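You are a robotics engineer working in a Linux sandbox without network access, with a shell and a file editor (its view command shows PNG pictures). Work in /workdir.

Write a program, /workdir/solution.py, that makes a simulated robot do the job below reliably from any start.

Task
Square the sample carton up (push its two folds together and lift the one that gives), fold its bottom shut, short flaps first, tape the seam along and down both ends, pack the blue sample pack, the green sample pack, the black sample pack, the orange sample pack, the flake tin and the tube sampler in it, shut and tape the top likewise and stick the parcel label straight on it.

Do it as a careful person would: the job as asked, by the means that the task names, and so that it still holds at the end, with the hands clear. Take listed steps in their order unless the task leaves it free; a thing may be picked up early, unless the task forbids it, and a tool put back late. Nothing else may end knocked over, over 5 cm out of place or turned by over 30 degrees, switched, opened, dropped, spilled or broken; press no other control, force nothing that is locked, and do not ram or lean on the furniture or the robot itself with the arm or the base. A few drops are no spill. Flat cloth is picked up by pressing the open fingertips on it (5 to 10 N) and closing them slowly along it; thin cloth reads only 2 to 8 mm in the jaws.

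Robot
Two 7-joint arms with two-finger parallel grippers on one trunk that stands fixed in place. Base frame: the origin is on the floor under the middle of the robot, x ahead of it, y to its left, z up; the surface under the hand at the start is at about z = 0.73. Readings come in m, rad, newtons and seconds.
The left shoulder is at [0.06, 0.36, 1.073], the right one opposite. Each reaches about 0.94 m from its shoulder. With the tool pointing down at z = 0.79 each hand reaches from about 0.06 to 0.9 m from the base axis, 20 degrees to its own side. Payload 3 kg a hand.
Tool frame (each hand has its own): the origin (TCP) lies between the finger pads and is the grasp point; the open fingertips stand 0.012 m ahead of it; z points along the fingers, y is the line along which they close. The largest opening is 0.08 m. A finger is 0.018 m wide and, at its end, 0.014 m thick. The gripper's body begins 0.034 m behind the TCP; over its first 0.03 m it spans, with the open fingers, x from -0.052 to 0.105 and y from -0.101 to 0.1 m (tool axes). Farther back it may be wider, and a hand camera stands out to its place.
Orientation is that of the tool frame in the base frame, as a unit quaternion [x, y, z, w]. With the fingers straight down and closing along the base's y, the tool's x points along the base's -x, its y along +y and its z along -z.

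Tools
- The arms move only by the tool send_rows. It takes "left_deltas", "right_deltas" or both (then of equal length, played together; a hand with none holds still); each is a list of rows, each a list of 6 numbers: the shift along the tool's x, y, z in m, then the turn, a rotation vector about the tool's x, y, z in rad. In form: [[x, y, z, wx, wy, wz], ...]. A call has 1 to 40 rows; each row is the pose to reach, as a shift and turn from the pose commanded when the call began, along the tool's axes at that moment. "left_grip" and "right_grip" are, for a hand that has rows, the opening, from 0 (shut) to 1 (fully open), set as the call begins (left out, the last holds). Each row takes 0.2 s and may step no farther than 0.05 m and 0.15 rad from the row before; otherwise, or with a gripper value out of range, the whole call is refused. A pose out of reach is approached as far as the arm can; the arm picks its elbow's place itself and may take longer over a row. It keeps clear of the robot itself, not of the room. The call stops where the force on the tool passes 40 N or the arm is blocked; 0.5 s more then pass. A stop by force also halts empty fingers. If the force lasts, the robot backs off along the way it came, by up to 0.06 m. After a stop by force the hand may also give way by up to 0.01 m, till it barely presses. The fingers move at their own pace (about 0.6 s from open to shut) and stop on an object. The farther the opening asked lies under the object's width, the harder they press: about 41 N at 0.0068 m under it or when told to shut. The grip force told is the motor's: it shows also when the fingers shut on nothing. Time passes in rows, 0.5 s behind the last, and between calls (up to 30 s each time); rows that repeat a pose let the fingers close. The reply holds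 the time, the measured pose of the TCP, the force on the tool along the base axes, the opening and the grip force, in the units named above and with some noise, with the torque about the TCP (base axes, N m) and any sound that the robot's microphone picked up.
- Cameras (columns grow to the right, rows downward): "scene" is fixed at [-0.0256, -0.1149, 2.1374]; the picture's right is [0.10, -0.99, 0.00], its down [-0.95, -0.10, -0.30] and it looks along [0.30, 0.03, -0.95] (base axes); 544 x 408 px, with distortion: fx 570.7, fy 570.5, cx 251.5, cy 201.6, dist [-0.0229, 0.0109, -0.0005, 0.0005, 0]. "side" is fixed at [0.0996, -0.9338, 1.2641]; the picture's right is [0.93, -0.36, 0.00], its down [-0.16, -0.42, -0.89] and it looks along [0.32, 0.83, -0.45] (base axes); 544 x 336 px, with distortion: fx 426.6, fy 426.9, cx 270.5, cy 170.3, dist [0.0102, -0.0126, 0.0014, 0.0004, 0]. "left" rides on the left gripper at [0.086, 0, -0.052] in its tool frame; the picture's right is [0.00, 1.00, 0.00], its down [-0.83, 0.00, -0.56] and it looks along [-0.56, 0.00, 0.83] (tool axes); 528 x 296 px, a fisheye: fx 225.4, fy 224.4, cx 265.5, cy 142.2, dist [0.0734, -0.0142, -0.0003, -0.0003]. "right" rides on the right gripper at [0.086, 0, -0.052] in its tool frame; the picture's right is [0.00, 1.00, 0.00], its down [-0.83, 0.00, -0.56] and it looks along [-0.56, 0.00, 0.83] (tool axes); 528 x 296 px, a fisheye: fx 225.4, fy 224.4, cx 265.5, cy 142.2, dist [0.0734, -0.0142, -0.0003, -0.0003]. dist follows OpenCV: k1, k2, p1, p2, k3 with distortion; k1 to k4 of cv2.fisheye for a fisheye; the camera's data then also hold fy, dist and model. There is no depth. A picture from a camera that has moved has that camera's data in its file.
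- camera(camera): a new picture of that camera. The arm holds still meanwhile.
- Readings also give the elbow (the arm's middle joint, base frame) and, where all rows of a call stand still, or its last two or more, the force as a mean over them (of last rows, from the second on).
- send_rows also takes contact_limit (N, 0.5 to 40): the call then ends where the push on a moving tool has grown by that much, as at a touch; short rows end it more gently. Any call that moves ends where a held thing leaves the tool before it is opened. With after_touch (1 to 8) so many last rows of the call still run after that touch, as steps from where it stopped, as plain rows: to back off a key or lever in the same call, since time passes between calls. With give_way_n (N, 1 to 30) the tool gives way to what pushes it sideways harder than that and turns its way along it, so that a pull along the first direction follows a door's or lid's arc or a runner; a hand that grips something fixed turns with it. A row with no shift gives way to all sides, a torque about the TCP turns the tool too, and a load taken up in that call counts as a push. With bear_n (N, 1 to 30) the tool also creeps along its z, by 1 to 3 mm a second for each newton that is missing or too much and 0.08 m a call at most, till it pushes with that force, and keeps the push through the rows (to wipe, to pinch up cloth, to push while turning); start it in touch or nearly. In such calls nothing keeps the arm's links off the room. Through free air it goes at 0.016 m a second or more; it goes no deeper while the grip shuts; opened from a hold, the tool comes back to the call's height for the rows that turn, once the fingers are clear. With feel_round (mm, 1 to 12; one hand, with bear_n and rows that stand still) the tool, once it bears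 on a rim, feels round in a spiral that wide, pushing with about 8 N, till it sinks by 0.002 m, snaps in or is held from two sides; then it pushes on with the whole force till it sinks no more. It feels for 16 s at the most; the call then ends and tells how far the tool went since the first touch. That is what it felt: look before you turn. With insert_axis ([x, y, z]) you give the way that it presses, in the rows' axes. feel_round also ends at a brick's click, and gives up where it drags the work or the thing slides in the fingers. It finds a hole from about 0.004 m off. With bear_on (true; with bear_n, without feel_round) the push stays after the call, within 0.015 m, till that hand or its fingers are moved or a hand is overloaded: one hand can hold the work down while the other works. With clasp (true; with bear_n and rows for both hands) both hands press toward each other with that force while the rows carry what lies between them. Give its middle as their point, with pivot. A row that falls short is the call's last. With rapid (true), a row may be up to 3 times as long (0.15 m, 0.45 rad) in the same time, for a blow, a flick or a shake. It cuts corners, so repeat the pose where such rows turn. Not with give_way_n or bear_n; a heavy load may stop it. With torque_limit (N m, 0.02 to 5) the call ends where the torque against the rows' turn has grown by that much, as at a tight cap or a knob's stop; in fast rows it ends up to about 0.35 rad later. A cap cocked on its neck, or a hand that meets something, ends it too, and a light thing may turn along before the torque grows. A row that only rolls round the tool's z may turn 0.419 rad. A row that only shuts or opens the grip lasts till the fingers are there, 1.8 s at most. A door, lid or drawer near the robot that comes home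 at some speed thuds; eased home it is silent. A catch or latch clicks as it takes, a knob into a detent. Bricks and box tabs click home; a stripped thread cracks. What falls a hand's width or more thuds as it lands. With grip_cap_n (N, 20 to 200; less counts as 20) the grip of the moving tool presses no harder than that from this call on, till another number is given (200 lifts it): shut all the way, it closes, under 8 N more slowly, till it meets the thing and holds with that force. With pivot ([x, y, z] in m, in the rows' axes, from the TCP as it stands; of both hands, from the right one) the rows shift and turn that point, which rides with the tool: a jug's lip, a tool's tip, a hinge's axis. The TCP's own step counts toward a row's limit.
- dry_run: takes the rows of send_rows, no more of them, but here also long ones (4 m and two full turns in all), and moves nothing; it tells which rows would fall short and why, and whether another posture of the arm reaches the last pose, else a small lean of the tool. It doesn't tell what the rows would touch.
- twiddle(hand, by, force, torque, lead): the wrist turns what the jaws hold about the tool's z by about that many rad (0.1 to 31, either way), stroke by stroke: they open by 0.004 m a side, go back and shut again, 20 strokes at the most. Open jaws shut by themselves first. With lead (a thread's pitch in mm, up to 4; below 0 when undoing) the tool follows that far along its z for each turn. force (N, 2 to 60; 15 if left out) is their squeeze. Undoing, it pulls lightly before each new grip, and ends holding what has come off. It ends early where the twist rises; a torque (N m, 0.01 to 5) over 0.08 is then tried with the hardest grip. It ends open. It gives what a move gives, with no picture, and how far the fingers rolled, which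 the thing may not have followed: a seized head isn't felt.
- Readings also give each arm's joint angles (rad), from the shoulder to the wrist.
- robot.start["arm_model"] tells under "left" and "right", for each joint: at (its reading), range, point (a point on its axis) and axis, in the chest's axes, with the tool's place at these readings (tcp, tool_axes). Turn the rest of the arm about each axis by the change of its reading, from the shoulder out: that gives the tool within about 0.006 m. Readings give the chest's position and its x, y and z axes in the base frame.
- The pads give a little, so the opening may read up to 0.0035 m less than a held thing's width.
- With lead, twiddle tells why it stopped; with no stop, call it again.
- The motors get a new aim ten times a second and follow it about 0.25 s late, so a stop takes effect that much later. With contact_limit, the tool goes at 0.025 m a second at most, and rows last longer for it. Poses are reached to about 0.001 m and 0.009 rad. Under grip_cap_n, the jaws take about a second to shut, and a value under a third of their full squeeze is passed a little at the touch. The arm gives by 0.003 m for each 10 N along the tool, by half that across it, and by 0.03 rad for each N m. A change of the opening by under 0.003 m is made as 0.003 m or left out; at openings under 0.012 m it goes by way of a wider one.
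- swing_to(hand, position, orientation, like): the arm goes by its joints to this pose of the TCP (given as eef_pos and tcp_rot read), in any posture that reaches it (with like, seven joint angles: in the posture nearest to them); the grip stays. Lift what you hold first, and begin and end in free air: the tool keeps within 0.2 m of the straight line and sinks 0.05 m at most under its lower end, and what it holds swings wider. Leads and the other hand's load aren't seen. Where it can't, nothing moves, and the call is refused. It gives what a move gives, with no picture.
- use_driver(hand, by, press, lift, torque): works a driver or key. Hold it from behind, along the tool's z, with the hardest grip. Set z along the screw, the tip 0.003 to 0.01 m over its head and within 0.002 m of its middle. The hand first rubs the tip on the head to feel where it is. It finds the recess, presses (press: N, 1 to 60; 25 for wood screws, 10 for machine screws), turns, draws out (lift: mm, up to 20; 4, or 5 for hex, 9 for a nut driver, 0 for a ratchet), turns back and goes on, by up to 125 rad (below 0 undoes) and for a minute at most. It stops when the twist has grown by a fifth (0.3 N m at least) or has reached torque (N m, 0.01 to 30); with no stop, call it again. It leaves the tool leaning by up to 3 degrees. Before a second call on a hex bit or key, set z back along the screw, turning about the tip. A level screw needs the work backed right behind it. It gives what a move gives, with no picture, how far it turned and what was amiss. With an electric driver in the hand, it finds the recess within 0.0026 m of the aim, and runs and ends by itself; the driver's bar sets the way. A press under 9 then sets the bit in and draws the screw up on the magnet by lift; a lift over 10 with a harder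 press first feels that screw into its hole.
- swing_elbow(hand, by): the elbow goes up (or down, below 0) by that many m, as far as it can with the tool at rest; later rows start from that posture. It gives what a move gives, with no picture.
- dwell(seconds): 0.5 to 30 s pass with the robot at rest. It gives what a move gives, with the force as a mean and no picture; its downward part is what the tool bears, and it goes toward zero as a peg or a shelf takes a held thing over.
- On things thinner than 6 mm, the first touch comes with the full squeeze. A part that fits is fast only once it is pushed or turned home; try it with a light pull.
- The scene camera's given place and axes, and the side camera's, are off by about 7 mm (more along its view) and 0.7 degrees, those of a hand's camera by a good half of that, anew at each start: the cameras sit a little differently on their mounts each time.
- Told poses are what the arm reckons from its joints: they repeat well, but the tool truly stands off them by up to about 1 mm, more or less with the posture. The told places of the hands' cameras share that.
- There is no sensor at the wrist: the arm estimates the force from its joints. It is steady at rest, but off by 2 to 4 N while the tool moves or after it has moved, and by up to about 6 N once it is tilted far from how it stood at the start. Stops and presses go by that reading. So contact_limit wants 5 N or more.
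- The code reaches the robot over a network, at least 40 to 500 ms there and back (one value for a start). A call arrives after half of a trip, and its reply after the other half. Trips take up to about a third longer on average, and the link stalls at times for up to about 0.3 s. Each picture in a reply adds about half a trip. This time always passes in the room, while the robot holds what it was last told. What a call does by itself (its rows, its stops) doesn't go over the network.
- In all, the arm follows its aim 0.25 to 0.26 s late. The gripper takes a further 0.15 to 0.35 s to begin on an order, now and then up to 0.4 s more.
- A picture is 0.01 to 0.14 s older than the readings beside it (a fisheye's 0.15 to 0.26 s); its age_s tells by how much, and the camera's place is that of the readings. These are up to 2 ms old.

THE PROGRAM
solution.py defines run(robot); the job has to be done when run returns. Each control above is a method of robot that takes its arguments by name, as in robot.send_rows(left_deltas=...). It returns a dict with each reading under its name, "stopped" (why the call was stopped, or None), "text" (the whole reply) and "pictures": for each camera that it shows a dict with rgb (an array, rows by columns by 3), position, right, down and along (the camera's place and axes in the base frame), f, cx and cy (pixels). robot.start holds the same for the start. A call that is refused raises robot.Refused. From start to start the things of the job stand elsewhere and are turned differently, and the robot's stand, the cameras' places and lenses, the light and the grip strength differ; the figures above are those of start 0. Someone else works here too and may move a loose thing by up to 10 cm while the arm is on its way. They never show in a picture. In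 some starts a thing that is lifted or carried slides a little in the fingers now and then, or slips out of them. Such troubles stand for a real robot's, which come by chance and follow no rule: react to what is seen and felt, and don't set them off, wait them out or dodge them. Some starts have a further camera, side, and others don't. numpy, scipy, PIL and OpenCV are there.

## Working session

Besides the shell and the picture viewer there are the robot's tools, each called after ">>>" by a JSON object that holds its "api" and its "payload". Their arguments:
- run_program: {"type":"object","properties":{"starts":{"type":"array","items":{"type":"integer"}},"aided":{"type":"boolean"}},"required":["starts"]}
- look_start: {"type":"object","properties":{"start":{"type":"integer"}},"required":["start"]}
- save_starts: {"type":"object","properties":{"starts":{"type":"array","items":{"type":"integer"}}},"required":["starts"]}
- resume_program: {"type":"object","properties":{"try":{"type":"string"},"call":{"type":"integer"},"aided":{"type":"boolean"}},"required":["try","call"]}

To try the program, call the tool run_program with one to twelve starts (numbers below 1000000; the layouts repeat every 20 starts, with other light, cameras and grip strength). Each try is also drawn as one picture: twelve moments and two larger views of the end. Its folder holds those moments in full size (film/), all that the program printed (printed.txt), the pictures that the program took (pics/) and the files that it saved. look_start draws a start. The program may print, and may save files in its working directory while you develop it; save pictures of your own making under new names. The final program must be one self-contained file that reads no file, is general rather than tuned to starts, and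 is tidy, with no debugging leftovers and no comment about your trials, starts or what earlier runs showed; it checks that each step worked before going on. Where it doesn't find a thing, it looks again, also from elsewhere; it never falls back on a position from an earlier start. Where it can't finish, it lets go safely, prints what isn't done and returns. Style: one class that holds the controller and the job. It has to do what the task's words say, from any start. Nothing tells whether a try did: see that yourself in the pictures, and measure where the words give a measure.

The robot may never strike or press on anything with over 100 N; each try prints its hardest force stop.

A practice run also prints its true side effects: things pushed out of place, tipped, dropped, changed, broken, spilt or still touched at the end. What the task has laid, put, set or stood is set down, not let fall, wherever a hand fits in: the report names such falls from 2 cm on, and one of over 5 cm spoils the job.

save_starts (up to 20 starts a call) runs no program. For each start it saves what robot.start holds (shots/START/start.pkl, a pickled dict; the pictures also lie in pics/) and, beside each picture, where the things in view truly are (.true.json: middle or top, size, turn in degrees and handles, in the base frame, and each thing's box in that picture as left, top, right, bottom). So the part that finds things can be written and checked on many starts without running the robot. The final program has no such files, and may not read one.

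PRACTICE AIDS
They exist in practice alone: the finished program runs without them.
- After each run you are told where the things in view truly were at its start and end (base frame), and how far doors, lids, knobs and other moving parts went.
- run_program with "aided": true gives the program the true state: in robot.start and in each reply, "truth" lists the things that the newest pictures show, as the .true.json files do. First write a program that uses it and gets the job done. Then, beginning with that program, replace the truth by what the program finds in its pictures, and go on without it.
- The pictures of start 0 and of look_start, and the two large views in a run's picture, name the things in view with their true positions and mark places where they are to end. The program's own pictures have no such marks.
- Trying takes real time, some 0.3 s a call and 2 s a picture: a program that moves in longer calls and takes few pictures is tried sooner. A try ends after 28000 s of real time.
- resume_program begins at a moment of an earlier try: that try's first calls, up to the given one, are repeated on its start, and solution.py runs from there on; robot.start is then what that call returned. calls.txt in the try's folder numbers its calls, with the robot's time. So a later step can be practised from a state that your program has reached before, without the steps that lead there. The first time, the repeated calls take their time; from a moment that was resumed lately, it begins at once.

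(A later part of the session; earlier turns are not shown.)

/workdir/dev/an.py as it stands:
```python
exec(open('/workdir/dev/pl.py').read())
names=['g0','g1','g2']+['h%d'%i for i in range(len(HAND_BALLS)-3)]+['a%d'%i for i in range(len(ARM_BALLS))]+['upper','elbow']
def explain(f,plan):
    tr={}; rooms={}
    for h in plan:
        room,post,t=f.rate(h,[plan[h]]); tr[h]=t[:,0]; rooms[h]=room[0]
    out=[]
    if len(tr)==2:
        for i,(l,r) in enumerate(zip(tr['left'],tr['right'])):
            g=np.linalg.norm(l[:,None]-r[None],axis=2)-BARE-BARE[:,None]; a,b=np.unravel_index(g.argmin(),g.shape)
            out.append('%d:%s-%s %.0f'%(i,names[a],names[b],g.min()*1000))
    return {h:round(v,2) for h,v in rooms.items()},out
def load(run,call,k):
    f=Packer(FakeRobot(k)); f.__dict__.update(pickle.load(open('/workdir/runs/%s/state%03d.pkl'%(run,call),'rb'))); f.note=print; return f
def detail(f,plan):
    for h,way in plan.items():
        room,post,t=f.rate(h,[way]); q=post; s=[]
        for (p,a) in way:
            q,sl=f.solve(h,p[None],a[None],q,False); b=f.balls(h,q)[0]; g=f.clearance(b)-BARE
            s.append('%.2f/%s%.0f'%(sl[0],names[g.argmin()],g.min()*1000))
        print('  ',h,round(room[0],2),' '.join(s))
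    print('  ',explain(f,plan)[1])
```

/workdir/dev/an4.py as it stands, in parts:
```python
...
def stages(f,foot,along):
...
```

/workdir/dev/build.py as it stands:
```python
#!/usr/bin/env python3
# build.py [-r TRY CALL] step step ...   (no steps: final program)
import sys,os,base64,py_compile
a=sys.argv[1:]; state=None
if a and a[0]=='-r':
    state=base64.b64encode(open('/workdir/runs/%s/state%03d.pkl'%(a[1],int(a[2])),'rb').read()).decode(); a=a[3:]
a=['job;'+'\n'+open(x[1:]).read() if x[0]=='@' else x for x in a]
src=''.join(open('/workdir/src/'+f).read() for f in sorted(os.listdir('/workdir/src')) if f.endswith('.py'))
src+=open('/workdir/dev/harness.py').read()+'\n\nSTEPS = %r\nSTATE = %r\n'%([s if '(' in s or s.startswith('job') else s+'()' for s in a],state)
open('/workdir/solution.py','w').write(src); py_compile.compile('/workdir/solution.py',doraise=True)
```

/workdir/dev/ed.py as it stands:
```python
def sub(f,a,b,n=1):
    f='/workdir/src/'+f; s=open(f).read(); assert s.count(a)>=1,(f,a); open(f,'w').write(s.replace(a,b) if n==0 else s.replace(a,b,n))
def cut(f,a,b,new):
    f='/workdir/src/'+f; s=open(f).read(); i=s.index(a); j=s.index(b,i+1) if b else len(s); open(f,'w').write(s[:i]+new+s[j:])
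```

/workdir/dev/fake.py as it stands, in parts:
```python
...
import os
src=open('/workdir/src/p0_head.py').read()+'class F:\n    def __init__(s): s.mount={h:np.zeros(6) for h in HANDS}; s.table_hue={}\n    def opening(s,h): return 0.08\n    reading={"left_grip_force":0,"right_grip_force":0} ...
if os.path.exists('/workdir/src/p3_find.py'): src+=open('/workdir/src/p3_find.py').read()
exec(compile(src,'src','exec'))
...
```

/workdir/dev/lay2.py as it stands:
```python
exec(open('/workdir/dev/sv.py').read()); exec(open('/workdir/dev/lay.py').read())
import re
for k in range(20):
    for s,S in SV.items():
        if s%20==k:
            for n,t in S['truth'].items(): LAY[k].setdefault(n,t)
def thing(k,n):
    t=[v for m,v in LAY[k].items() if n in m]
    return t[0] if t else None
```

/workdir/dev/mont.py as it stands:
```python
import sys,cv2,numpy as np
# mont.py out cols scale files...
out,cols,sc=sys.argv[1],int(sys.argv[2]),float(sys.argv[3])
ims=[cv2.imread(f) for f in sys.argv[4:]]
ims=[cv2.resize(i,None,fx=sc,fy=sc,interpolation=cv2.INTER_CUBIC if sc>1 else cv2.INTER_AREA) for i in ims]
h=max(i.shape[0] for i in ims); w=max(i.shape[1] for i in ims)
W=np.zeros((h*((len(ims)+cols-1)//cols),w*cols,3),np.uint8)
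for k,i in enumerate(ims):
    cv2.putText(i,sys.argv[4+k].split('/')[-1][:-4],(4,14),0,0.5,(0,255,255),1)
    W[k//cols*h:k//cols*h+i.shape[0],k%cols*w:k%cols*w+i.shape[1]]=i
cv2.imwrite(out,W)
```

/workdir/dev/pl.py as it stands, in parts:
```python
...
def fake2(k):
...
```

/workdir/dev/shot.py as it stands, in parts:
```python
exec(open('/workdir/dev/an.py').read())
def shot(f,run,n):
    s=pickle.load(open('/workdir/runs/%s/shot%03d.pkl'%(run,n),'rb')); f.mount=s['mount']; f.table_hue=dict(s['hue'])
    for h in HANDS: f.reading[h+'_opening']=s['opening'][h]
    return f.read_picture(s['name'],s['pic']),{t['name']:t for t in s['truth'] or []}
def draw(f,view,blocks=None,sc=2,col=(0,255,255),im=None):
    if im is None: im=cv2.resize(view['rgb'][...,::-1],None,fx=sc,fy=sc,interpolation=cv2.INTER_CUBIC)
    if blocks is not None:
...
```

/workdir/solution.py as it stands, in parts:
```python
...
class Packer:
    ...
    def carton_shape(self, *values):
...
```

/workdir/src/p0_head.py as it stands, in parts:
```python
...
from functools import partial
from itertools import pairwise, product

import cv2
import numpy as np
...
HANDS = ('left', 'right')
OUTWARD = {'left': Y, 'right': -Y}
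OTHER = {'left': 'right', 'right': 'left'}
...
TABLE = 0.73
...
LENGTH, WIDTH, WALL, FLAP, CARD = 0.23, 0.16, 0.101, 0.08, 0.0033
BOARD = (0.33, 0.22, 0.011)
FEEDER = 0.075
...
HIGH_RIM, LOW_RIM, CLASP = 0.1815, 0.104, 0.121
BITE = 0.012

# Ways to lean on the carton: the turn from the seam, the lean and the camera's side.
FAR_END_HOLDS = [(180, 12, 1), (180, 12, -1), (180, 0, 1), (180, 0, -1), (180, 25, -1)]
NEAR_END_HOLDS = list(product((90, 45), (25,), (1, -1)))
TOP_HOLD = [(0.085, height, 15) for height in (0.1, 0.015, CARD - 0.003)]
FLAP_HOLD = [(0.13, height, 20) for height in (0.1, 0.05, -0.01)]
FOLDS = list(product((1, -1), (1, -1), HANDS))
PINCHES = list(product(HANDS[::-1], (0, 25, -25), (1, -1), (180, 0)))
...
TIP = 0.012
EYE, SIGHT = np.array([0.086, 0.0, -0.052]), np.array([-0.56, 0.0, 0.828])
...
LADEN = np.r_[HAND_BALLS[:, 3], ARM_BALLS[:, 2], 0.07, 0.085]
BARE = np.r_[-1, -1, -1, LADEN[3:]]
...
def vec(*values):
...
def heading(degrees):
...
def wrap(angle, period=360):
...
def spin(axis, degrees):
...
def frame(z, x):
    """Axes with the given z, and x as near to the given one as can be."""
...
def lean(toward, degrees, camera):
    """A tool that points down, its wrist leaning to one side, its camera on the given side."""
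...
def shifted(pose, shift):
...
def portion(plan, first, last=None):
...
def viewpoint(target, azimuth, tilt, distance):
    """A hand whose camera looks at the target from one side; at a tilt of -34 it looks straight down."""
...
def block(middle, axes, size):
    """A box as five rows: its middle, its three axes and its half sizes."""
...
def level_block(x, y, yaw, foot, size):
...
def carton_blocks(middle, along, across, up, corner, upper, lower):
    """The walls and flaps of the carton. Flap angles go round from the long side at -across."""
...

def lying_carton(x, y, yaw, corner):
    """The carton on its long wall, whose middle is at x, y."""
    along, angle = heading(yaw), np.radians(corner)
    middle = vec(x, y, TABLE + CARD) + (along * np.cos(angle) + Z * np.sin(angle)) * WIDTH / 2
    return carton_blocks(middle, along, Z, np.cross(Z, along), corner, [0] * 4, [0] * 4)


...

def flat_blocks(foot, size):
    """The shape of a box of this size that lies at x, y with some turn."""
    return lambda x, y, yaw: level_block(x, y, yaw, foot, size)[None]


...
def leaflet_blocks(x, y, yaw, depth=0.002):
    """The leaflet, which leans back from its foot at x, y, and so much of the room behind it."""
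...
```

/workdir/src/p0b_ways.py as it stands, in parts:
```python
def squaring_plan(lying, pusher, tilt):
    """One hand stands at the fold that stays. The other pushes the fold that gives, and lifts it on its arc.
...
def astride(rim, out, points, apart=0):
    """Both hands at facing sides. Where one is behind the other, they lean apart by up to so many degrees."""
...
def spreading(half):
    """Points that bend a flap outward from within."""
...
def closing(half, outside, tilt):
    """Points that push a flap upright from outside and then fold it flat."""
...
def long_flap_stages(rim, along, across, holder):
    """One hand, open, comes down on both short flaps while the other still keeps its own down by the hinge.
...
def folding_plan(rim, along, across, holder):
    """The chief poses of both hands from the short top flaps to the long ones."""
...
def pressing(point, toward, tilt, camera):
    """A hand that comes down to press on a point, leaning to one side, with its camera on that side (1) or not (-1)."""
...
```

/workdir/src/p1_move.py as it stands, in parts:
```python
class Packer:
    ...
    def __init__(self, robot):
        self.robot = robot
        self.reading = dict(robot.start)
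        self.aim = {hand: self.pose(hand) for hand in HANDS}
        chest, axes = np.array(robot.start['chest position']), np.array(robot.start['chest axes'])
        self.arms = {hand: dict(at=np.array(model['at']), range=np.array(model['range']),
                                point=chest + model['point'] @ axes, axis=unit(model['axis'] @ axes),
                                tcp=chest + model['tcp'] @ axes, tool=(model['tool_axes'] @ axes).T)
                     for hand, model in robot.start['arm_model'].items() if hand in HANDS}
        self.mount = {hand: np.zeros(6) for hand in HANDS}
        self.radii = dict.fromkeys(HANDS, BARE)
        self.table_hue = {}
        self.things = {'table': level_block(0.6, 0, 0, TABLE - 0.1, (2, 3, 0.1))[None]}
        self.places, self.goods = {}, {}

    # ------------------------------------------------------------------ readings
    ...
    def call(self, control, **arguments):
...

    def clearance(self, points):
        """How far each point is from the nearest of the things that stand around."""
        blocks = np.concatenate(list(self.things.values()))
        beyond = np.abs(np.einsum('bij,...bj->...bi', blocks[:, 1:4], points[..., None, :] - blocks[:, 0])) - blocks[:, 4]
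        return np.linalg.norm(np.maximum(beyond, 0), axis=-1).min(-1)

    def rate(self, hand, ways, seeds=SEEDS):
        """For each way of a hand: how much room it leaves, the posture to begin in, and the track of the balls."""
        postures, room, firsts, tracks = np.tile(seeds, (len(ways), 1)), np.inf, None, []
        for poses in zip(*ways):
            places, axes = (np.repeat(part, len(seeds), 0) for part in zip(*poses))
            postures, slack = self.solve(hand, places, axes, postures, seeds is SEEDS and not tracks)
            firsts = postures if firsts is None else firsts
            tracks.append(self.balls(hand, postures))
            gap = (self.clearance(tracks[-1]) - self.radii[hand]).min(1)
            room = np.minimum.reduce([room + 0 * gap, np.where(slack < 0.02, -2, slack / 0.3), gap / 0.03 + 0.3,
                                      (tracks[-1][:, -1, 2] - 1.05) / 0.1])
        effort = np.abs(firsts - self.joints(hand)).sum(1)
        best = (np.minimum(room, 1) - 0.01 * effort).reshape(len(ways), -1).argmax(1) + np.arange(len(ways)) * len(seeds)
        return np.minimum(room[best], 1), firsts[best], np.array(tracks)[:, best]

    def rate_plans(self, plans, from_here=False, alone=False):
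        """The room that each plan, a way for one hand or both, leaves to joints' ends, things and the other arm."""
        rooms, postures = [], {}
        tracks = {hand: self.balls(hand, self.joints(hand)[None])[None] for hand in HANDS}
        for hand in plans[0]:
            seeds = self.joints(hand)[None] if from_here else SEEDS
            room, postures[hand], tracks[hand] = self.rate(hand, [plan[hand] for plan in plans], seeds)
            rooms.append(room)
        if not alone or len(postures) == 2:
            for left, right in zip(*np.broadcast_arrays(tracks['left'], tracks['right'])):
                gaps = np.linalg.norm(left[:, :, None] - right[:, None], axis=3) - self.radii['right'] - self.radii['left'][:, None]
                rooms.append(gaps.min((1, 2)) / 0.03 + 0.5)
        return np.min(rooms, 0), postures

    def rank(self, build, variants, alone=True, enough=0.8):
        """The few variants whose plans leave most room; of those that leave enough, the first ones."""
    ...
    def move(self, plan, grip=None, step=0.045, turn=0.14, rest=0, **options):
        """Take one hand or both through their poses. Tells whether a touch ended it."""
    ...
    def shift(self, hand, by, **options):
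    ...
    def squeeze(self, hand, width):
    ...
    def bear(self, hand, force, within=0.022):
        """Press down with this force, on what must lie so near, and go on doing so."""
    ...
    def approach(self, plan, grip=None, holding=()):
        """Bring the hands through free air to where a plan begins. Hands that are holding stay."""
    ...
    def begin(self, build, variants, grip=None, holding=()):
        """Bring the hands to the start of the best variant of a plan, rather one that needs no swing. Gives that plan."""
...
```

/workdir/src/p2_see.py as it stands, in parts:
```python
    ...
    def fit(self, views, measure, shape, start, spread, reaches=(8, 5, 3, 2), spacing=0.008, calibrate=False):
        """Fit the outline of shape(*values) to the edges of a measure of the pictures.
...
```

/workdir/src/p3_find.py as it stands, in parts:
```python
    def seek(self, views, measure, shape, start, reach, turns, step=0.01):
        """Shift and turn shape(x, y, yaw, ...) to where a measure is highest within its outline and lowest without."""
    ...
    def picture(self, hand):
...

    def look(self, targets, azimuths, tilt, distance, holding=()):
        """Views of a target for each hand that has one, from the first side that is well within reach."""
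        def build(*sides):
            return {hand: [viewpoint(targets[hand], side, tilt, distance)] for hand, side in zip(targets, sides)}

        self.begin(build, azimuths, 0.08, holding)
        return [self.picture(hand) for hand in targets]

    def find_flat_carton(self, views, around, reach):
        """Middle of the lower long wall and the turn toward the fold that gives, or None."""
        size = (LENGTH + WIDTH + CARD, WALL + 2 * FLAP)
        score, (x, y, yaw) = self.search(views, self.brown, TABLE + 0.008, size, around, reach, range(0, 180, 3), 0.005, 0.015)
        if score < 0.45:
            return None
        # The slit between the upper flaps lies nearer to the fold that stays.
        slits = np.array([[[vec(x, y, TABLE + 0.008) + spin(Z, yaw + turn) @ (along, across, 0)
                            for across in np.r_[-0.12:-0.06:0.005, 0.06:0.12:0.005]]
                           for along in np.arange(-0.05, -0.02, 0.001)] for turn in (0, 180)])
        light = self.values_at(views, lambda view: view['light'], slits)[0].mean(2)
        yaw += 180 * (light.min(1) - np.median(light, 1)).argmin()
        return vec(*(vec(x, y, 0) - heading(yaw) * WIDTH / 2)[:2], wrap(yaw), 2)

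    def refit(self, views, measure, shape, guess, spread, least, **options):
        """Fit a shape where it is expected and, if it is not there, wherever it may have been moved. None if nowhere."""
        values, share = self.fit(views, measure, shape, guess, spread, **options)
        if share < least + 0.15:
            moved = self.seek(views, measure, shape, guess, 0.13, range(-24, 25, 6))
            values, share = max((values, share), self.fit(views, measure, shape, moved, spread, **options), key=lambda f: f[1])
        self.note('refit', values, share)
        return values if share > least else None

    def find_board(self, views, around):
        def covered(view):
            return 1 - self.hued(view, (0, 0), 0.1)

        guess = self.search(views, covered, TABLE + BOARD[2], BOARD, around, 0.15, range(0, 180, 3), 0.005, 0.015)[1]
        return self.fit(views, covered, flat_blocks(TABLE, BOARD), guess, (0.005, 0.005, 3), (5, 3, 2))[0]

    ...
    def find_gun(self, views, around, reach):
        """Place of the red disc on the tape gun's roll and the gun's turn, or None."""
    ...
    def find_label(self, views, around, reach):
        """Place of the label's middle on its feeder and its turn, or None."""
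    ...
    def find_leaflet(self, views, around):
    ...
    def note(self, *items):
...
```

```bash
cd /workdir; python3 dev/mont.py v/a.png 3 1.0 runs/060_start6/pics/*.png; grep "gun=" runs/060_start6/log.txt | cut -c1-200; ls runs/060_start6/shot*
```

```text
      T gun=[0.508,-0.404,1.109],-8.0,0,inhand[0.0418-0.0005-0.0027]
      T gun=[0.508,-0.404,1.109],-8.0,0,inhand[0.0416-0.0005-0.0025]
      T gun=[0.631,0.06,1.156],60.0,92,inhand[0.0416-0.0002-0.0046]
      T gun=[0.325,-0.181,1.153],41.0,91,inhand[0.04140.0002-0.0036]
runs/060_start6/shot064.pkl
runs/060_start6/shot067.pkl
runs/060_start6/shot070.pkl
runs/060_start6/shot072.pkl
runs/060_start6/shot086.pkl
runs/060_start6/shot087.pkl
runs/060_start6/shot113.pkl
runs/060_start6/shot130.pkl
runs/060_start6/shot131.pkl
runs/060_start6/shot143.pkl
runs/060_start6/shot144.pkl
```

View /workdir/v/a.png

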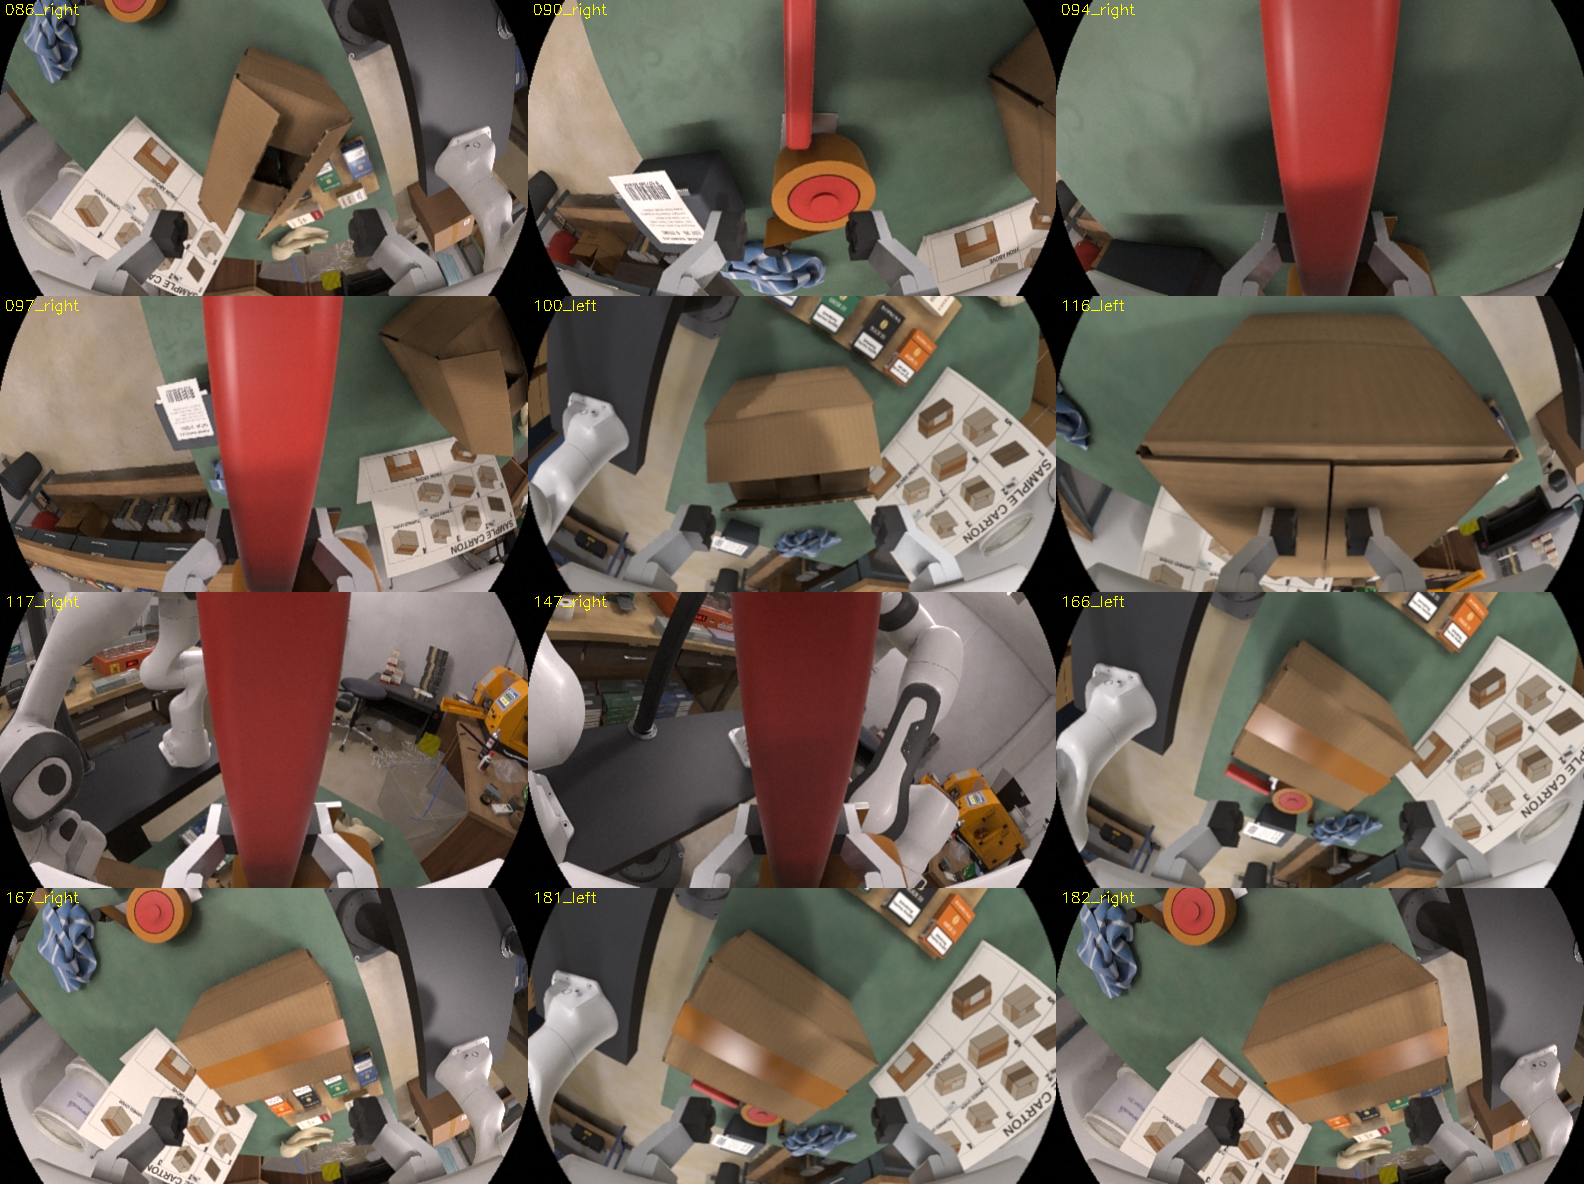

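```bash
cd /workdir; cat dev/pl.py; cat > dev/an11.py <<'E'
exec(open('/workdir/dev/shot.py').read())
f=load('060_start6',121,6); ims=[]
for n in (67,70,87,113):
    f.reading['right_grip_force']=40
    v,T=shot(f,'060_start6',n)
    r,d,a=[vec(*v[k]) for k in('right','down','along')]
    axes=frame(-0.56*d+0.828*a,-0.828*d-0.56*a); place=v['position']-axes@EYE
    def shape(aside,depth,droop):
        turn=axes@spin(Y,droop); return block(place+turn@(0.037,aside,depth-0.002),turn.T,(0.1265,0.0217,0.026))[None]
    t=time.time(); val,sh=f.fit([v],f.red,shape,np.zeros(3),(0.003,0.005,5),(24,12,6,3,2),0.003)
    print(n,val,sh,'roller dz',val[1]+0.19*np.radians(val[2]),'handle dz',val[1]-0.0416*np.radians(val[2]),time.time()-t)
    ims.append(draw(f,v,shape(*val),1))
cv2.imwrite('/workdir/v/a.png',cv2.vconcat([cv2.hconcat(ims[:2]),cv2.hconcat(ims[2:])]))
E
python3 dev/an11.py
```

```text
import pickle,numpy as np,time,os
_g={}; exec(open('/workdir/dev/lay2.py').read(),_g); LAY,thing,SV=_g['LAY'],_g['thing'],_g['SV']
parts=[f for f in sorted(os.listdir('/workdir/src')) if f.endswith('.py')]
exec(compile(''.join(open('/workdir/src/'+f).read() for f in parts),'src','exec'))
np.set_printoptions(precision=3,suppress=True,linewidth=220)
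class FakeRobot:
    def __init__(s,k): s.start=pickle.load(open(f'/workdir/shots/{k}/start.pkl','rb'))
def fake(k):
    f=Packer(FakeRobot(k)); r=vec(*LAY[k]['sample carton']['centre'][:2],0.73)
    if k==4: r=vec(0.437,0,0.73)
    b=thing(k,'board') or dict(centre=r+vec(-0.01,0.255,0),yaw=-90); bc=vec(*b['centre'][:2],0.73)
    l=thing(k,'leaflet') or dict(centre=vec(bc[0]+0.305,r[1],0),yaw=-90); d=heading(l['yaw']+90); up=unit(d*0.135+Z*0.265)
    f.things['leaflet']=block(vec(*l['centre'][:2],0.8625)-d*0.029,(heading(l['yaw']),np.cross(up,heading(l['yaw'])),up),(0.42,0.004,0.297))[None]
    f.things['goods']=level_block(*bc[:2],b['yaw'],0.73,(0.22,0.33,0.038))[None]
    g=thing(k,'gun') or dict(handles=[r+vec(-0.085,-0.36,0)],yaw=0); h=vec(*g['handles'][0][:2],0.756); ex=heading(g['yaw']); ey=np.cross(Z,ex)
    f.things['gun']=np.array([level_block(*(h+ex*0.13+ey*0.026)[:2],g['yaw']+a,0.73,(0.102,0.06,0.055)) for a in(0,60,120)]+[level_block(*(h+ex*0.09)[:2],g['yaw'],0.73,(0.3,0.04,0.045))])
    t=thing(k,'label'); f.things['feeder']=level_block(t['centre'][0]+0.02,t['centre'][1],0,0.73,(0.14,0.12,0.075))[None]
    return f,bc,h
def fm(r): return ' '.join('   .' if v<-1.5 else '%4.1f'%v for v in r)

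def fake2(k):
    f=Packer(FakeRobot(k)); c=LAY[k]['sample carton']; g=thing(k,'gun'); b=thing(k,'board'); l=thing(k,'leaflet'); t=thing(k,'label')
    f.lying=vec(*c['centre'][:2],c['yaw'],2)
    if k==4: f.lying[:2]=(0.581,-0.03) if 0 else c['centre'][:2]
    h=vec(*g['handles'][0][:2],0)+spin(Z,g['yaw'])@DISC
    lf=vec(*l['centre'][:2],0)-heading(l['yaw']+90)*0.0965 if l else vec(b['centre'][0]+0.23,f.lying[1]-0.05,0)
    f.places=dict(board=vec(*b['centre'][:2],b['yaw']+90),gun=vec(*h[:2],g['yaw']),label=vec(t['centre'][0]-0.008,t['centre'][1],t['yaw']+90),leaflet=vec(*lf[:2],l['yaw']+90 if l else 0))
    f.mark_things(); f.note=print
    return f
67 [0.001 0.005 0.975] 0.7666666666666667 roller dz 0.007818293865129233 handle dz 0.0038767426712151168 0.011011600494384766
70 [0.001 0.005 1.178] 0.8666666666666667 roller dz 0.008600942963377774 handle dz 0.003839333025195241 0.010297060012817383
87 [0.001 0.002 1.201] 0.7857142857142857 roller dz 0.006014149488426303 handle dz 0.001160806530105621 0.010261058807373047
113 [0.001 0.006 3.394] 0.7647058823529411 roller dz 0.016984435992325755 handle dz 0.0032637322352456633 0.010225296020507812
```

```bash
cd /workdir; cp -r src dev/src_068; cat > src/p4_job.py <<'E'

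    # ------------------------------------------------------------------ surveying

    def survey(self):
        """Find the flat carton, fit the hand cameras' seats on its outline, and find what stands around it."""
        for ahead in (0.47, 0.38, 0.58):
            self.approach({hand: [(vec(ahead, 0, 1.23) + OUTWARD[hand] * 0.22, lean(X, 15, -X))] for hand in HANDS}, 0.08)
            above = [self.picture(hand) for hand in HANDS]
            guess = self.find_flat_carton(above, vec(ahead + 0.08, -0.05), 0.3)
            if guess is None:
                continue
            middle = vec(*guess[:2], TABLE) + heading(guess[2]) * WIDTH / 2
            views = self.look({hand: middle + OUTWARD[hand] * 0.27 for hand in HANDS}, (180, 150), 0, 0.3)
            views += self.look(dict.fromkeys(HANDS, middle), (98, 125), 0, 0.42)
            carton, share = self.fit(views, self.brown, carton_shape, guess, (0.02, 0.02, 5, 0.01), (9, 6, 4, 3, 2, 2), calibrate=True)
            self.note('flat', carton, share, self.mount)
            self.places = {'board': self.find_board(above[:1] + views[:1], middle + Y * 0.3),
                           'gun': self.find_gun(views[1::2], middle - Y * 0.25, 0.2),
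                           'label': self.find_label(above[1:] + views[1:2], middle - Y * 0.42, 0.2)}
            if share > 0.6 and all(place is not None for place in self.places.values()):
                self.places['leaflet'] = self.find_leaflet(above, vec(self.places['board'][0] + 0.225, middle[1] + 0.05))
                self.note(self.places)
                self.carton = self.former = carton
                return self.mark_things()

    def mark_things(self):
        """Put blocks round the things that the arms have to keep clear of."""
        gun, label = self.places['gun'], self.places['label']
        self.things.update(
            board=flat_blocks(TABLE, (*BOARD[:2], 0.04))(*self.places['board']),
            gun=np.array([level_block(*gun[:2], gun[2] + turn, TABLE, (0.102, 0.06, 0.055)) for turn in (0, 60, 120)]
                         + [level_block(*(gun - spin(Z, gun[2]) @ (0.04, 0.026, 0))[:2], gun[2], TABLE, (0.3, 0.04, 0.045))]),
            feeder=flat_blocks(TABLE, (0.14, 0.12, FEEDER))(*(label + heading(label[2]) * 0.02)),
            leaflet=leaflet_blocks(*self.places['leaflet'], 0.15))

    def choose_place(self, stages, yaws, from_board=0.25):
        """Where between the board and the gun the carton is to stand, and how turned, for every stage to be within reach."""
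        board, gun = self.places['board'], self.places['gun']
        feet = [vec(x, y, TABLE) for x in board[0] + np.arange(-0.075, 0.07, 0.025)
                for y in np.arange(board[1] - from_board, gun[1] + 0.2, -0.025)]
        ring = np.array([heading(angle) * 0.147 + Z * 0.035 for angle in range(0, 360, 10)])
        places = list(product([foot for foot in feet if self.clearance(foot + ring).min() > 0.005], yaws))
        if not places:
            raise RuntimeError('there is no room for the carton')
        plans, room, log = [stages(foot, heading(yaw)) for foot, yaw in places], np.ones(len(places)), []
        kept = np.arange(len(places))
        while (options := [next(plans[index], None) for index in kept])[0]:
            rooms = self.rate_plans(sum(options, []), alone=True)[0].reshape(len(kept), -1).max(1)
            room[kept] = np.minimum(room[kept], rooms) + 0.02 * rooms
            log.append(dict(zip(kept, rooms)))
            kept = kept[np.argsort(-room[kept])][:max(8, int(min(len(kept) * 0.6, (room[kept] > 0.1).sum())))]
        self.note('places', len(places), places[kept[0]], np.array([l[kept[0]] for l in log]).round(1))
        foot, yaw = places[kept[0]]
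        return vec(*foot[:2], yaw)

    # ------------------------------------------------------------------ watching the carton

    def carton_axes(self):
        """The middle of the standing carton's rim, and the directions along and across its seam."""
        along = heading(self.carton[2])
        return vec(*self.carton[:2], TABLE + self.carton[RIM]), along, np.cross(Z, along)

    def expect(self, part, value):
        """The next moves are to change the carton so; the next look tells whether they did."""
        self.former, self.carton = self.carton, self.carton.copy()
        self.carton[part] = value

    def fit_carton(self, views, guess, turns=range(-24, 25, 6)):
        """Fit the carton where it is expected and, if it is not there, wherever it may have been moved."""
        spread = (0.01, 0.01, 4, 3, 10, 10, 10, 10, 1e-6) if len(guess) > RIM else (0.01, 0.01, 4, 8 if guess[CORNER] > 5 else 0.01)
        fit = partial(self.fit, views, self.brown, carton_shape, spread=spread, reaches=(10, 6, 4, 3, 2))
        fits = [fit(guess)]
        if fits[0][1] < 0.6:
            fits.append(fit(self.seek(views, self.brown, carton_shape, guess, 0.13, turns)))
        self.note('carton', *[part for pair in fits for part in pair])
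        return max(fits, key=itemgetter(1))

    def see_carton(self):
        """Look at the carton with the empty hands, and from other sides if it is not made out."""
        hands = [hand for hand in HANDS if hand not in self.held]
        for attempt in range(3):
            middle = carton_shape(*self.carton)[:, 0].mean(0)
            self.views = self.look(dict.fromkeys(hands, middle), (120, 90, 150, 60)[attempt:], 0, 0.38 + 0.03 * attempt)
            values, share = self.fit_carton(self.views, self.carton, range(-90, 90, 6))
            if self.former is not self.carton:
                before, rival = self.fit_carton(self.views, self.former)
                values, share = (before, rival) if rival > share + 0.05 else (values, share)
            if share > 0.45:
                self.carton = self.former = values
                return
        raise RuntimeError('the carton was not found')

    def confirm_carton(self, hands):
        """Just before the hands come down: a look from where they are, in case the carton has been moved."""
        self.views = [self.picture(hand) for hand in hands]
        values, share = self.fit_carton(self.views, self.carton)
        if share > 0.55 and np.linalg.norm(values[:2] - self.carton[:2]) > 0.012:
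            self.expect(slice(3), values[:3])
            raise RuntimeError('the carton has been moved')
        return values if share > 0.6 else self.carton

    def is_at(self, place):
        return np.linalg.norm(self.carton[:2] - place[:2]) < 0.025 and abs(wrap(self.carton[2] - place[2], 180)) < 10

    # ------------------------------------------------------------------ setting the carton up

    def make_room(self):
        """Slide the flat carton, if need be, till the fingers fit in at both folds. Tells which hand pushes, and its tilt."""
        outline = [(ahead, aside, 0.02) for ahead, half in ((-0.137, 0.045), (0.298, 0.016), (0.262, 0.13), (-0.112, 0.13))
                   for aside in np.linspace(-half, half, 9)]
        for _ in range(3):
            root, axes = vec(*self.carton[:2], TABLE), spin(Z, self.carton[2])
            shifts = sorted(product(np.r_[-0.01:0.02:0.005, 0.02:0.09:0.02], np.arange(-4, 5) * 0.015, [0]), key=np.linalg.norm)
            gaps = self.clearance(root + (np.array(shifts)[:, None] + outline) @ axes.T).min(1)
            shifts = [axes @ shift for shift, gap in zip(shifts, gaps) if gap > 0.001 + 0.002 * any(np.round(shift, 4))]
            shift, *pushing = self.rank(
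                lambda by, *rest: {hand: way[2::4] for hand, way in squaring_plan(self.carton + np.r_[by, 0], *rest).items()},
                product(shifts, HANDS[::-1], (12, -12)), enough=0.25)[0]
            if np.linalg.norm(shift) < 0.001:
                return pushing
            self.drag(root + axes @ (WIDTH / 2, 0, 0.008), shift)
        raise RuntimeError('there is no room at the folds')

    def drag(self, point, shift):
        def build(hand, turn):
            return {hand: pressing(point, heading(turn), 0, 1) + pressing(point + shift, heading(turn), 0, 1)[1:]}

        (hand, way), = self.begin(build, product(HANDS, (180, 90, 270)), 0.08).items()
        self.move({hand: way[1:2]})
        self.bear(hand, 8)
        self.expect(slice(2), self.carton[:2] + shift[:2])
        self.shift(hand, shift, step=0.008, bear_n=8)
        self.shift(hand, Z * 0.05)
        self.see_carton()

    def square_up(self):
        """Push the folds together, lift the one that gives, and bend the creases on till the carton stays square."""
        pusher, tilt = self.make_room()
        root, along = vec(*self.carton[:2], TABLE), heading(self.carton[2])
        stop, plan = OTHER[pusher], squaring_plan(self.carton, pusher, tilt)
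        self.approach(plan, {pusher: 0, stop: 0.064})
        self.confirm_carton(HANDS)
        self.move(portion(plan, 1, 2), rest=1)
        if self.move(portion(plan, 2, 3), step=0.006, contact_limit=7):
            raise RuntimeError('something lies beside a fold')
        self.expect(CORNER, 40)
        self.move(portion(plan, 3, 4), step=0.004, rest=1)
        self.move(portion(plan, 4), step=0.008)
        self.bear(pusher, 24)
        top = shifted((self.aim[pusher][0], frame(-Z, -along)), -along * 0.125)
        top[0][2] = TABLE + WIDTH + 2 * CARD + TIP
        self.move({stop: [shifted(self.aim[stop], Z * 0.02 - along * 0.008), shifted(top, Z * 0.03 - along * 0.19), shifted(top, Z * 0.03)]})
        self.move({stop: [shifted(top, Z * 0.003)]}, step=0.01)
        self.bear(stop, 22)
        self.move({pusher: [shifted(self.aim[pusher], Z * 0.01 + along * 0.01), shifted(self.aim[pusher], Z * 0.12 + along * 0.06)]})
        self.carton[:2] += along[:2] * ((top[0] - root) @ along + 0.014)
        self.overbend(stop, 99)

    def overbend(self, hand, corner):
        """With the fingertips on the upper wall, bend the carton on as far as it goes, and let it spring back."""
        def way(angles, lifts):
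            return [shifted(start, (along * np.cos(angle) + Z * np.sin(angle) - slant) * WIDTH + Z * lift)
                    for angle, lift in zip(np.radians(angles), lifts)]

        start, along = self.aim[hand], heading(self.carton[2])
        slant = along * np.cos(np.radians(corner)) + Z * np.sin(np.radians(corner))
        self.expect(CORNER, 90)
        self.move({hand: way(np.linspace(corner, 135, 6), np.linspace(0, 0.001, 6))}, step=0.008)
        self.call('dwell', seconds=10)
        self.move({hand: way((128, 120, 110, 100, 100), (0.002, 0.004, 0.007, 0.01, 0.06))}, step=0.01)
        self.see_carton()

    def stand_up(self):
        """Stand the squared carton on its top flaps where every later step is within reach."""
        self.station = self.choose_place(partial(station_stages, self.carton), range(15, 70, 5))
        foot, along = vec(*self.station[:2], TABLE), heading(self.station[2])
        (hand, way), = self.begin(partial(stand_up_plan, self.carton, foot, along), PINCHES, 0.032).items()
        self.confirm_carton([hand])
        self.move({hand: way[1:2]})
        self.move({hand: way[2:3]}, step=0.015, rest=1)
        if self.squeeze(hand, 0) < 0.001:
            raise RuntimeError('the flap was not caught')
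        self.carton = vec(*self.station, 90, 0, 0, 0, 0, HIGH_RIM)
        self.move({hand: way[3:-1]}, step=0.025, turn=0.1)
        self.move({hand: way[-1:]}, step=0.008, rest=1)
        self.squeeze(hand, 0.032)
        self.shift(hand, -self.aim[hand][1][:, 2] * 0.05)
        self.see_carton()

    # ------------------------------------------------------------------ folding

    def work_astride(self, flaps, points, seconds, leave, angle=None, goal=None, apart=0):
        """Both hands go through the points at the long flaps or the short ones, stay so long and leave by other points.

        The flaps should then rest at the angle. With a goal, the hands slide the carton there before they leave.
        """
        def build(side, *stages):
            plans = [astride(vec(*place[:2], TABLE + self.carton[RIM]), heading(place[2] + side), points, apart) for place, points in stages]
            return {hand: [pose for plan in plans for pose in plan[hand]] for hand in HANDS}

        start = self.carton[:3].copy()
        goal = start if goal is None or self.is_at(goal) else vec(*goal[:2], start[2] + wrap(goal[2] - start[2], 180))
        slide = [(place, points[-1:]) for place in np.linspace(start, goal, 6)[1:] if goal is not start]
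        side, = self.rank(lambda side: build(side, (start, points), *slide), zip((90, 270) if flaps is LONG else (0, 180)))[0]
        plan = build(side, (start, points))
        self.approach(build(side, (start, points), *slide), 0 if apart else 0.048)
        self.confirm_carton(HANDS)
        self.expect(flaps, self.carton[flaps] if angle is None else angle)
        self.move(portion(plan, 1, 2), step=0.02)
        self.move(portion(plan, 2), step=0.008)
        self.call('dwell', seconds=seconds)
        if slide:
            self.carton[:3] = *goal[:2], goal[2]
            self.move(build(side, *slide), step=0.008, turn=0.05, rest=1)
        self.move(build(side, (goal, leave)), step=0.025)
        self.see_carton()

    def spread_flaps(self, flaps, goal=None):
        """Bend the long flaps or the short ones out of the way."""
        half = (WIDTH if flaps is LONG else LENGTH) / 2
        self.work_astride(flaps, spreading(half), 1, [(half + 0.05, 0.13, 20)], -58, goal)

    def fold_short_flaps(self):
        """Bend the short flaps of the empty carton in so far that they stay down."""
        self.work_astride(SHORT, closing(LENGTH / 2, 0.028, 15) + [(0.074, -0.034, 15)], 10, [(0.08, 0.02, 15), (0.15, 0.13, 10)], 80)

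    def fold_long_flaps(self):
        """Where the long flaps meet the edges of the short ones, these slip down only if they are given time."""
        points = closing(WIDTH / 2, 0.088, 30)
        points[5:8] = *np.linspace(points[5], points[6], 45), *np.linspace(points[6], points[7], 30)
        self.work_astride(LONG, points, 10, CLOSED_FLAPS_LEFT, 45, self.station, 10)

    def fold_top(self):
        """Fold the short flaps in, and hold them down on the goods while the long ones go over them."""
        if not self.is_at(self.station):
            self.work_astride(LONG, FLAP_HOLD, 0.5, FLAP_HOLD[:1], goal=self.station)
        rim, along, across = self.carton_axes()
        end, side, holder = self.rank(lambda end, side, holder: folding_plan(rim, along * end, across * side, holder), FOLDS)[0]
        along, across = along * end, across * side
        plan = astride(rim, along * OUTWARD[holder][1], closing(LENGTH / 2, 0.088, 15) + [(0.074, -0.004, 15)])
        self.approach(plan, 0.048)
        self.confirm_carton(HANDS)
        self.move(portion(plan, 1, 2), step=0.02)
        self.move(portion(plan, 2), step=0.008)
        self.carton[SHORT] = 55
        self.call('dwell', seconds=8)
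        self.expect(LONG, 45)
        for hand, way, grip, step, force in long_flap_stages(rim, along, across, holder):
            self.move({hand: way}, grip, step)
            if force:
                self.bear(hand, force)
        self.call('dwell', seconds=10)
        self.move(astride(rim, across * OUTWARD[holder][1], CLOSED_FLAPS_LEFT), step=0.02)
        self.see_carton()

E
rm src/p5_station.py
python3 - <<'E'
exec(open('/workdir/dev/ed.py').read())
sub('p0_head.py','from itertools import pairwise, product\n','from itertools import pairwise, product\nfrom operator import itemgetter\n')
sub('p0_head.py','BITE = 0.012\n','''BITE = 0.012

# What is known of the carton: x, y, its turn and its corner's angle; once it stands, also its upper flaps' angles and its rim's height.
CORNER, LONG, SHORT, RIM = 3, slice(4, 8, 2), slice(5, 8, 2), 8
''')
sub('p0_head.py','FOLDS = ','CLOSED_FLAPS_LEFT = [(0.05, 0.05, 30), (0.1, 0.14, 30)]\nFOLDS = ')
cut('p0_head.py','def lying_carton','def flat_blocks','''def carton_shape(x, y, yaw, corner, *standing):
    """The carton lying on its long wall, whose middle is at x, y, or standing there."""
    along, across, angle = heading(yaw), heading(yaw + 90), np.radians(corner)
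    if standing:
        *flaps, rim = standing
        return carton_blocks(vec(x, y, TABLE + rim - WALL / 2), along, across, Z, corner, flaps, [90 * (rim < WALL + FLAP / 2)] * 4)
    middle = vec(x, y, TABLE + CARD) + (along * np.cos(angle) + Z * np.sin(angle)) * WIDTH / 2
    return carton_blocks(middle, along, Z, across, corner, [0] * 4, [0] * 4)


''')
cut('p3_find.py','    def look(','    def find_flat_carton','''    def look(self, targets, azimuths, tilt, distance):
        """Views of a target for each hand that has one, from the first side that is well within reach (mirrored for the right hand)."""
        def build(azimuth):
            return {hand: [viewpoint(target, azimuth * OUTWARD[hand][1], tilt, distance)] for hand, target in targets.items()}

        self.begin(build, zip(azimuths), 0.08)
        return [self.picture(hand) for hand in targets]

''')
cut('p3_find.py','    def refit(','    def find_board','')
sub('p1_move.py',"        self.places, self.goods = {}, {}\n","        self.places, self.goods, self.held = {}, {}, {}\n        self.carton = self.former = self.station = self.views = None\n")
sub('p1_move.py',"        self.radii = dict.fromkeys(HANDS, BARE)\n","")
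sub('p1_move.py',"self.radii[hand]","self.radii(hand)")
sub('p1_move.py',"self.radii['right'] - self.radii['left'][:, None]","self.radii('right') - self.radii('left')[:, None]")
sub('p1_move.py',"    def clearance(self","    def radii(self, hand):\n        return LADEN if self.held.get(hand) == 'gun' else BARE\n\n    def clearance(self")
E
grep -n "lying_carton\|standing_carton\|self.lying\|self.standing\|rim_height" src/*
```

```text
src/p4b_tape.py:57:        self.standing = self.fit(views, self.brown, self.carton_shape, np.r_[self.standing[:4], [90] * 4],
src/p4b_tape.py:64:        self.note('seam', self.standing, near, far, light.min())
src/p4b_tape.py:66:            self.standing[:3] += (*across[:2] * (near + far) / 2, np.degrees((far - near) / 0.21))
src/p4b_tape.py:67:        self.note('seam', self.standing)
src/p4b_tape.py:140:        self.rim_height = LOW_RIM
src/p4c_pack.py:62:        before = self.standing
src/p4c_pack.py:68:        self.standing = values
```

```bash
cd /workdir; python3 - <<'E'
exec(open('/workdir/dev/ed.py').read())
sub('p4b_tape.py',"return np.percentile(np.max(tints, 0), 30) > 0.1","return np.percentile(np.max(tints, 0), 70) > 0.15")
sub('p4b_tape.py',"the tape, which is less blue than the card, all along the seam.","the tape along the seam: where it does not gleam, it is less blue than the card.")
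E
cat > dev/an13.py <<'E'
exec(open('/workdir/dev/an.py').read())
import sys
for k in range(20):
    try: f=fake2(k)
    except Exception as e: 
        f=fake2(6); t=thing(k,'label'); f.places['label']=vec(t['centre'][0]-0.008,t['centre'][1],t['yaw']+90); f.mark_things(); f.things.pop('gun'); f.things.pop('leaflet')
    pl=f.places['label']
    print(k,pl,f.rate_plans([label_pinch(pl,r) for r in (0,15,30,45,-15)],alone=True)[0], f.rate_plans([{'right':[viewpoint(vec(*pl[:2],0.805),-a,-25,0.22)]} for a in (270,225,180)],alone=True)[0])
E
python3 dev/an13.py; python3 dev/build.py -r 063_start6 169 8-19
```

```text
0 [ 0.415 -0.515  0.   ] [ 0.701 -2.     0.45   0.57   0.302] [1. 1. 1.]
1 [ 0.382 -0.509 -8.   ] [ 0.252  0.204 -2.     0.46  -2.   ] [1. 1. 1.]
2 [ 0.439 -0.512 -3.   ] [0.78  0.193 0.499 0.57  0.376] [1. 1. 1.]
3 [ 0.496 -0.466  3.   ] [0.905 0.578 0.819 0.57  0.627] [1. 1. 1.]
4 [ 0.431 -0.508 -3.   ] [0.704 0.097 0.41  0.57  0.246] [1. 1. 1.]
5 [ 0.422 -0.56   2.   ] [0.49  0.477 0.937 0.57  0.504] [1. 1. 1.]
6 [ 0.519 -0.57   1.   ] [1.    1.    0.979 0.57  0.194] [1. 1. 1.]
7 [ 0.5   -0.407 -3.   ] [0.725 0.656 0.485 0.57  0.89 ] [1. 1. 1.]
8 [ 0.423 -0.507 -2.   ] [0.67  0.093 0.38  0.57  0.085] [1. 1. 1.]
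9 [ 0.648 -0.461 -4.   ] [1.    1.    0.979 0.57  0.62 ] [1. 1. 1.]
10 [ 0.537 -0.42  -1.   ] [-2.     0.898  0.901  0.57   0.798] [1. 1. 1.]
11 [ 0.438 -0.411 -6.   ] [0.219 0.476 0.223 0.169 0.414] [1. 1. 1.]
12 [ 0.501 -0.457 -4.   ] [0.883 0.625 0.659 0.57  0.78 ] [1. 1. 1.]
13 [ 0.492 -0.42   0.   ] [0.781 0.459 0.5   0.57  0.733] [1. 1. 1.]
14 [ 0.446 -0.454  1.   ] [0.579 0.264 0.282 0.57  0.356] [1. 1. 1.]
15 [ 0.49  -0.411 -1.   ] [0.728 0.556 0.428 0.57  0.764] [1. 1. 1.]
16 [ 0.536 -0.46  -5.   ] [0.225 0.947 0.967 0.57  0.93 ] [1. 1. 1.]
17 [ 0.672 -0.464 -1.   ] [1.    1.    0.979 0.57  0.555] [1. 1. 1.]
18 [ 0.602 -0.413  5.   ] [1.    1.    0.979 0.57  0.943] [1. 1. 1.]
19 [ 0.51  -0.408  1.   ] [0.874 0.64  0.643 0.57  0.814] [1. 1. 1.]
```

>>> {"api": "resume_program", "payload": {"try": "063_start6", "call": 169, "aided": true}}

```text
start 6: the program ran to its end; ended at 974 s after 273 calls; force stops 1, the hardest at 40 N; side effects: none; picture: runs/069_start6/film.png
truly, at the start (base frame, m): sample carton middle [0.462, -0.043, 0.732], turned -86.0 degrees; sample pack middle [0.351, 0.16, 0.752], turned 0.0 degrees; sample carton inside top [0.417, -0.046, 0.813], turned -86.0 degrees; sample pack middle [0.439, 0.16, 0.752], turned 0.0 degrees; sample pack middle [0.527, 0.16, 0.752], turned 0.0 degrees; sample pack middle [0.615, 0.16, 0.752], turned 0.0 degrees; flake tin middle [0.402, 0.282, 0.753], turned -90.0 degrees; tube sampler middle [0.552, 0.282, 0.757], turned -90.0 degrees; parcel label middle [0.527, -0.57, 0.805], turned -89.0 degrees; sample board middle [0.482, 0.212, 0.735], turned -90.0 degrees; sample carton back top flap middle [0.564, -0.196, 0.741], turned to 0.1 degrees (shut 90.0, open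 0.0); sample carton back wall middle [0.473, -0.202, 0.741], turned to 178.0 degrees (shut 90.0, open 0.0); red tape gun middle [0.509, -0.404, 0.759], turned -8.0 degrees; sample carton right wall middle [0.475, -0.237, 0.735], turned to 2.0 degrees (shut 90.0, open 0.0); muslin middle [0.663, 0.44, 0.752], its own corners [[0.67, 0.476, 0.731], [0.763, 0.472, 0.75], [0.599, 0.44, 0.772], [0.529, 0.456, 0.735]], 20% lying open; sample carton back bottom flap middle [0.382, -0.209, 0.741], turned to 0.1 degrees (shut 90.0, open 0.0)
truly, at the end (base frame, m): sample carton middle [0.486, -0.035, 0.782], turned 33.0 degrees; sample pack middle [0.574, -0.073, 0.749], turned 34.0 degrees; sample carton inside top [0.53, -0.104, 0.738], turned 33.0 degrees; sample pack middle [0.494, -0.127, 0.749], turned 33.0 degrees; sample pack middle [0.576, -0.072, 0.772], turned 34.0 degrees; flake tin middle [0.566, -0.076, 0.795], turned -146.0 degrees; tube sampler middle [0.493, -0.125, 0.8], turned -147.0 degrees; parcel label middle [0.527, -0.57, 0.805], turned -89.0 degrees; sample carton front top flap middle [0.485, -0.033, 0.874], turned to -3.6 degrees (shut 90.0, open 0.0); sample carton left top flap middle [0.46, -0.15, 0.854], turned to 53.2 degrees (shut 90.0, open 0.0); sample carton back top flap middle [0.595, -0.202, 0.853], turned to -61.0 degrees (shut 90.0, open 0.0); sample carton left wall middle [0.433, -0.168, 0.782], turned to 89.7 degrees (shut 90.0, open 0.0); sample carton right top flap middle [0.601, -0.058, 0.853], turned to 53.5 degrees (shut 90.0, open 0.0); sample carton back wall middle [0.575, -0.173, 0.782], turned to 90.3 degrees (shut 90.0, open 0.0); sample carton front bottom flap middle [0.508, -0.07, 0.732], turned to 90.0 degrees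 (shut 90.0, open 0.0); sample carton right wall middle [0.629, -0.041, 0.782], turned to 89.7 degrees (shut 90.0, open 0.0)
truly, parts that move: sample carton back top flap turns from 90 (shut) to 0 (open) degrees: 0.1 at the start, -103.6 to 1 on the way, -61 at the end; sample carton back wall turns from 90 (shut) to 0 (open) degrees: 178 at the start, 90.2 to 178 on the way, 90.3 at the end; sample carton right wall turns from 90 (shut) to 0 (open) degrees: 2 at the start, 2 to 89.8 on the way, 89.7 at the end; sample carton back bottom flap turns from 90 (shut) to 0 (open) degrees: 0.1 at the start, 0.1 to 90.1 on the way, 90 at the end; sample carton front top flap turns from 90 (shut) to 0 (open) degrees: -0.5 at the start, -102.8 to 12.7 on the way, -3.6 at the end; sample carton left top flap turns from 90 (shut) to 0 (open) degrees: 0.1 at the start, -99.5 to 93.9 on the way, 53.2 at the end; sample carton right top flap turns from 90 (shut) to 0 (open) degrees: -0 at the start, -98.8 to 94.1 on the way, 53.5 at the end; sample carton left wall turns from 90 (shut) to 0 (open) degrees: 89.8 at the start, 89.7 to 89.8 on the way, 89.7 at the end
Trouble in packing the orange sample pack: stopped in row 6 (left hand): the held thing left the tool; the commanded pose is now the measured one
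Trouble in shutting the top: stopped in row 23 (right hand): the force on the tool passed its limit at 40 N (the readings are from after the stop); the commanded pose is now the measured one
FAILED 16 shutting the top call 440
```

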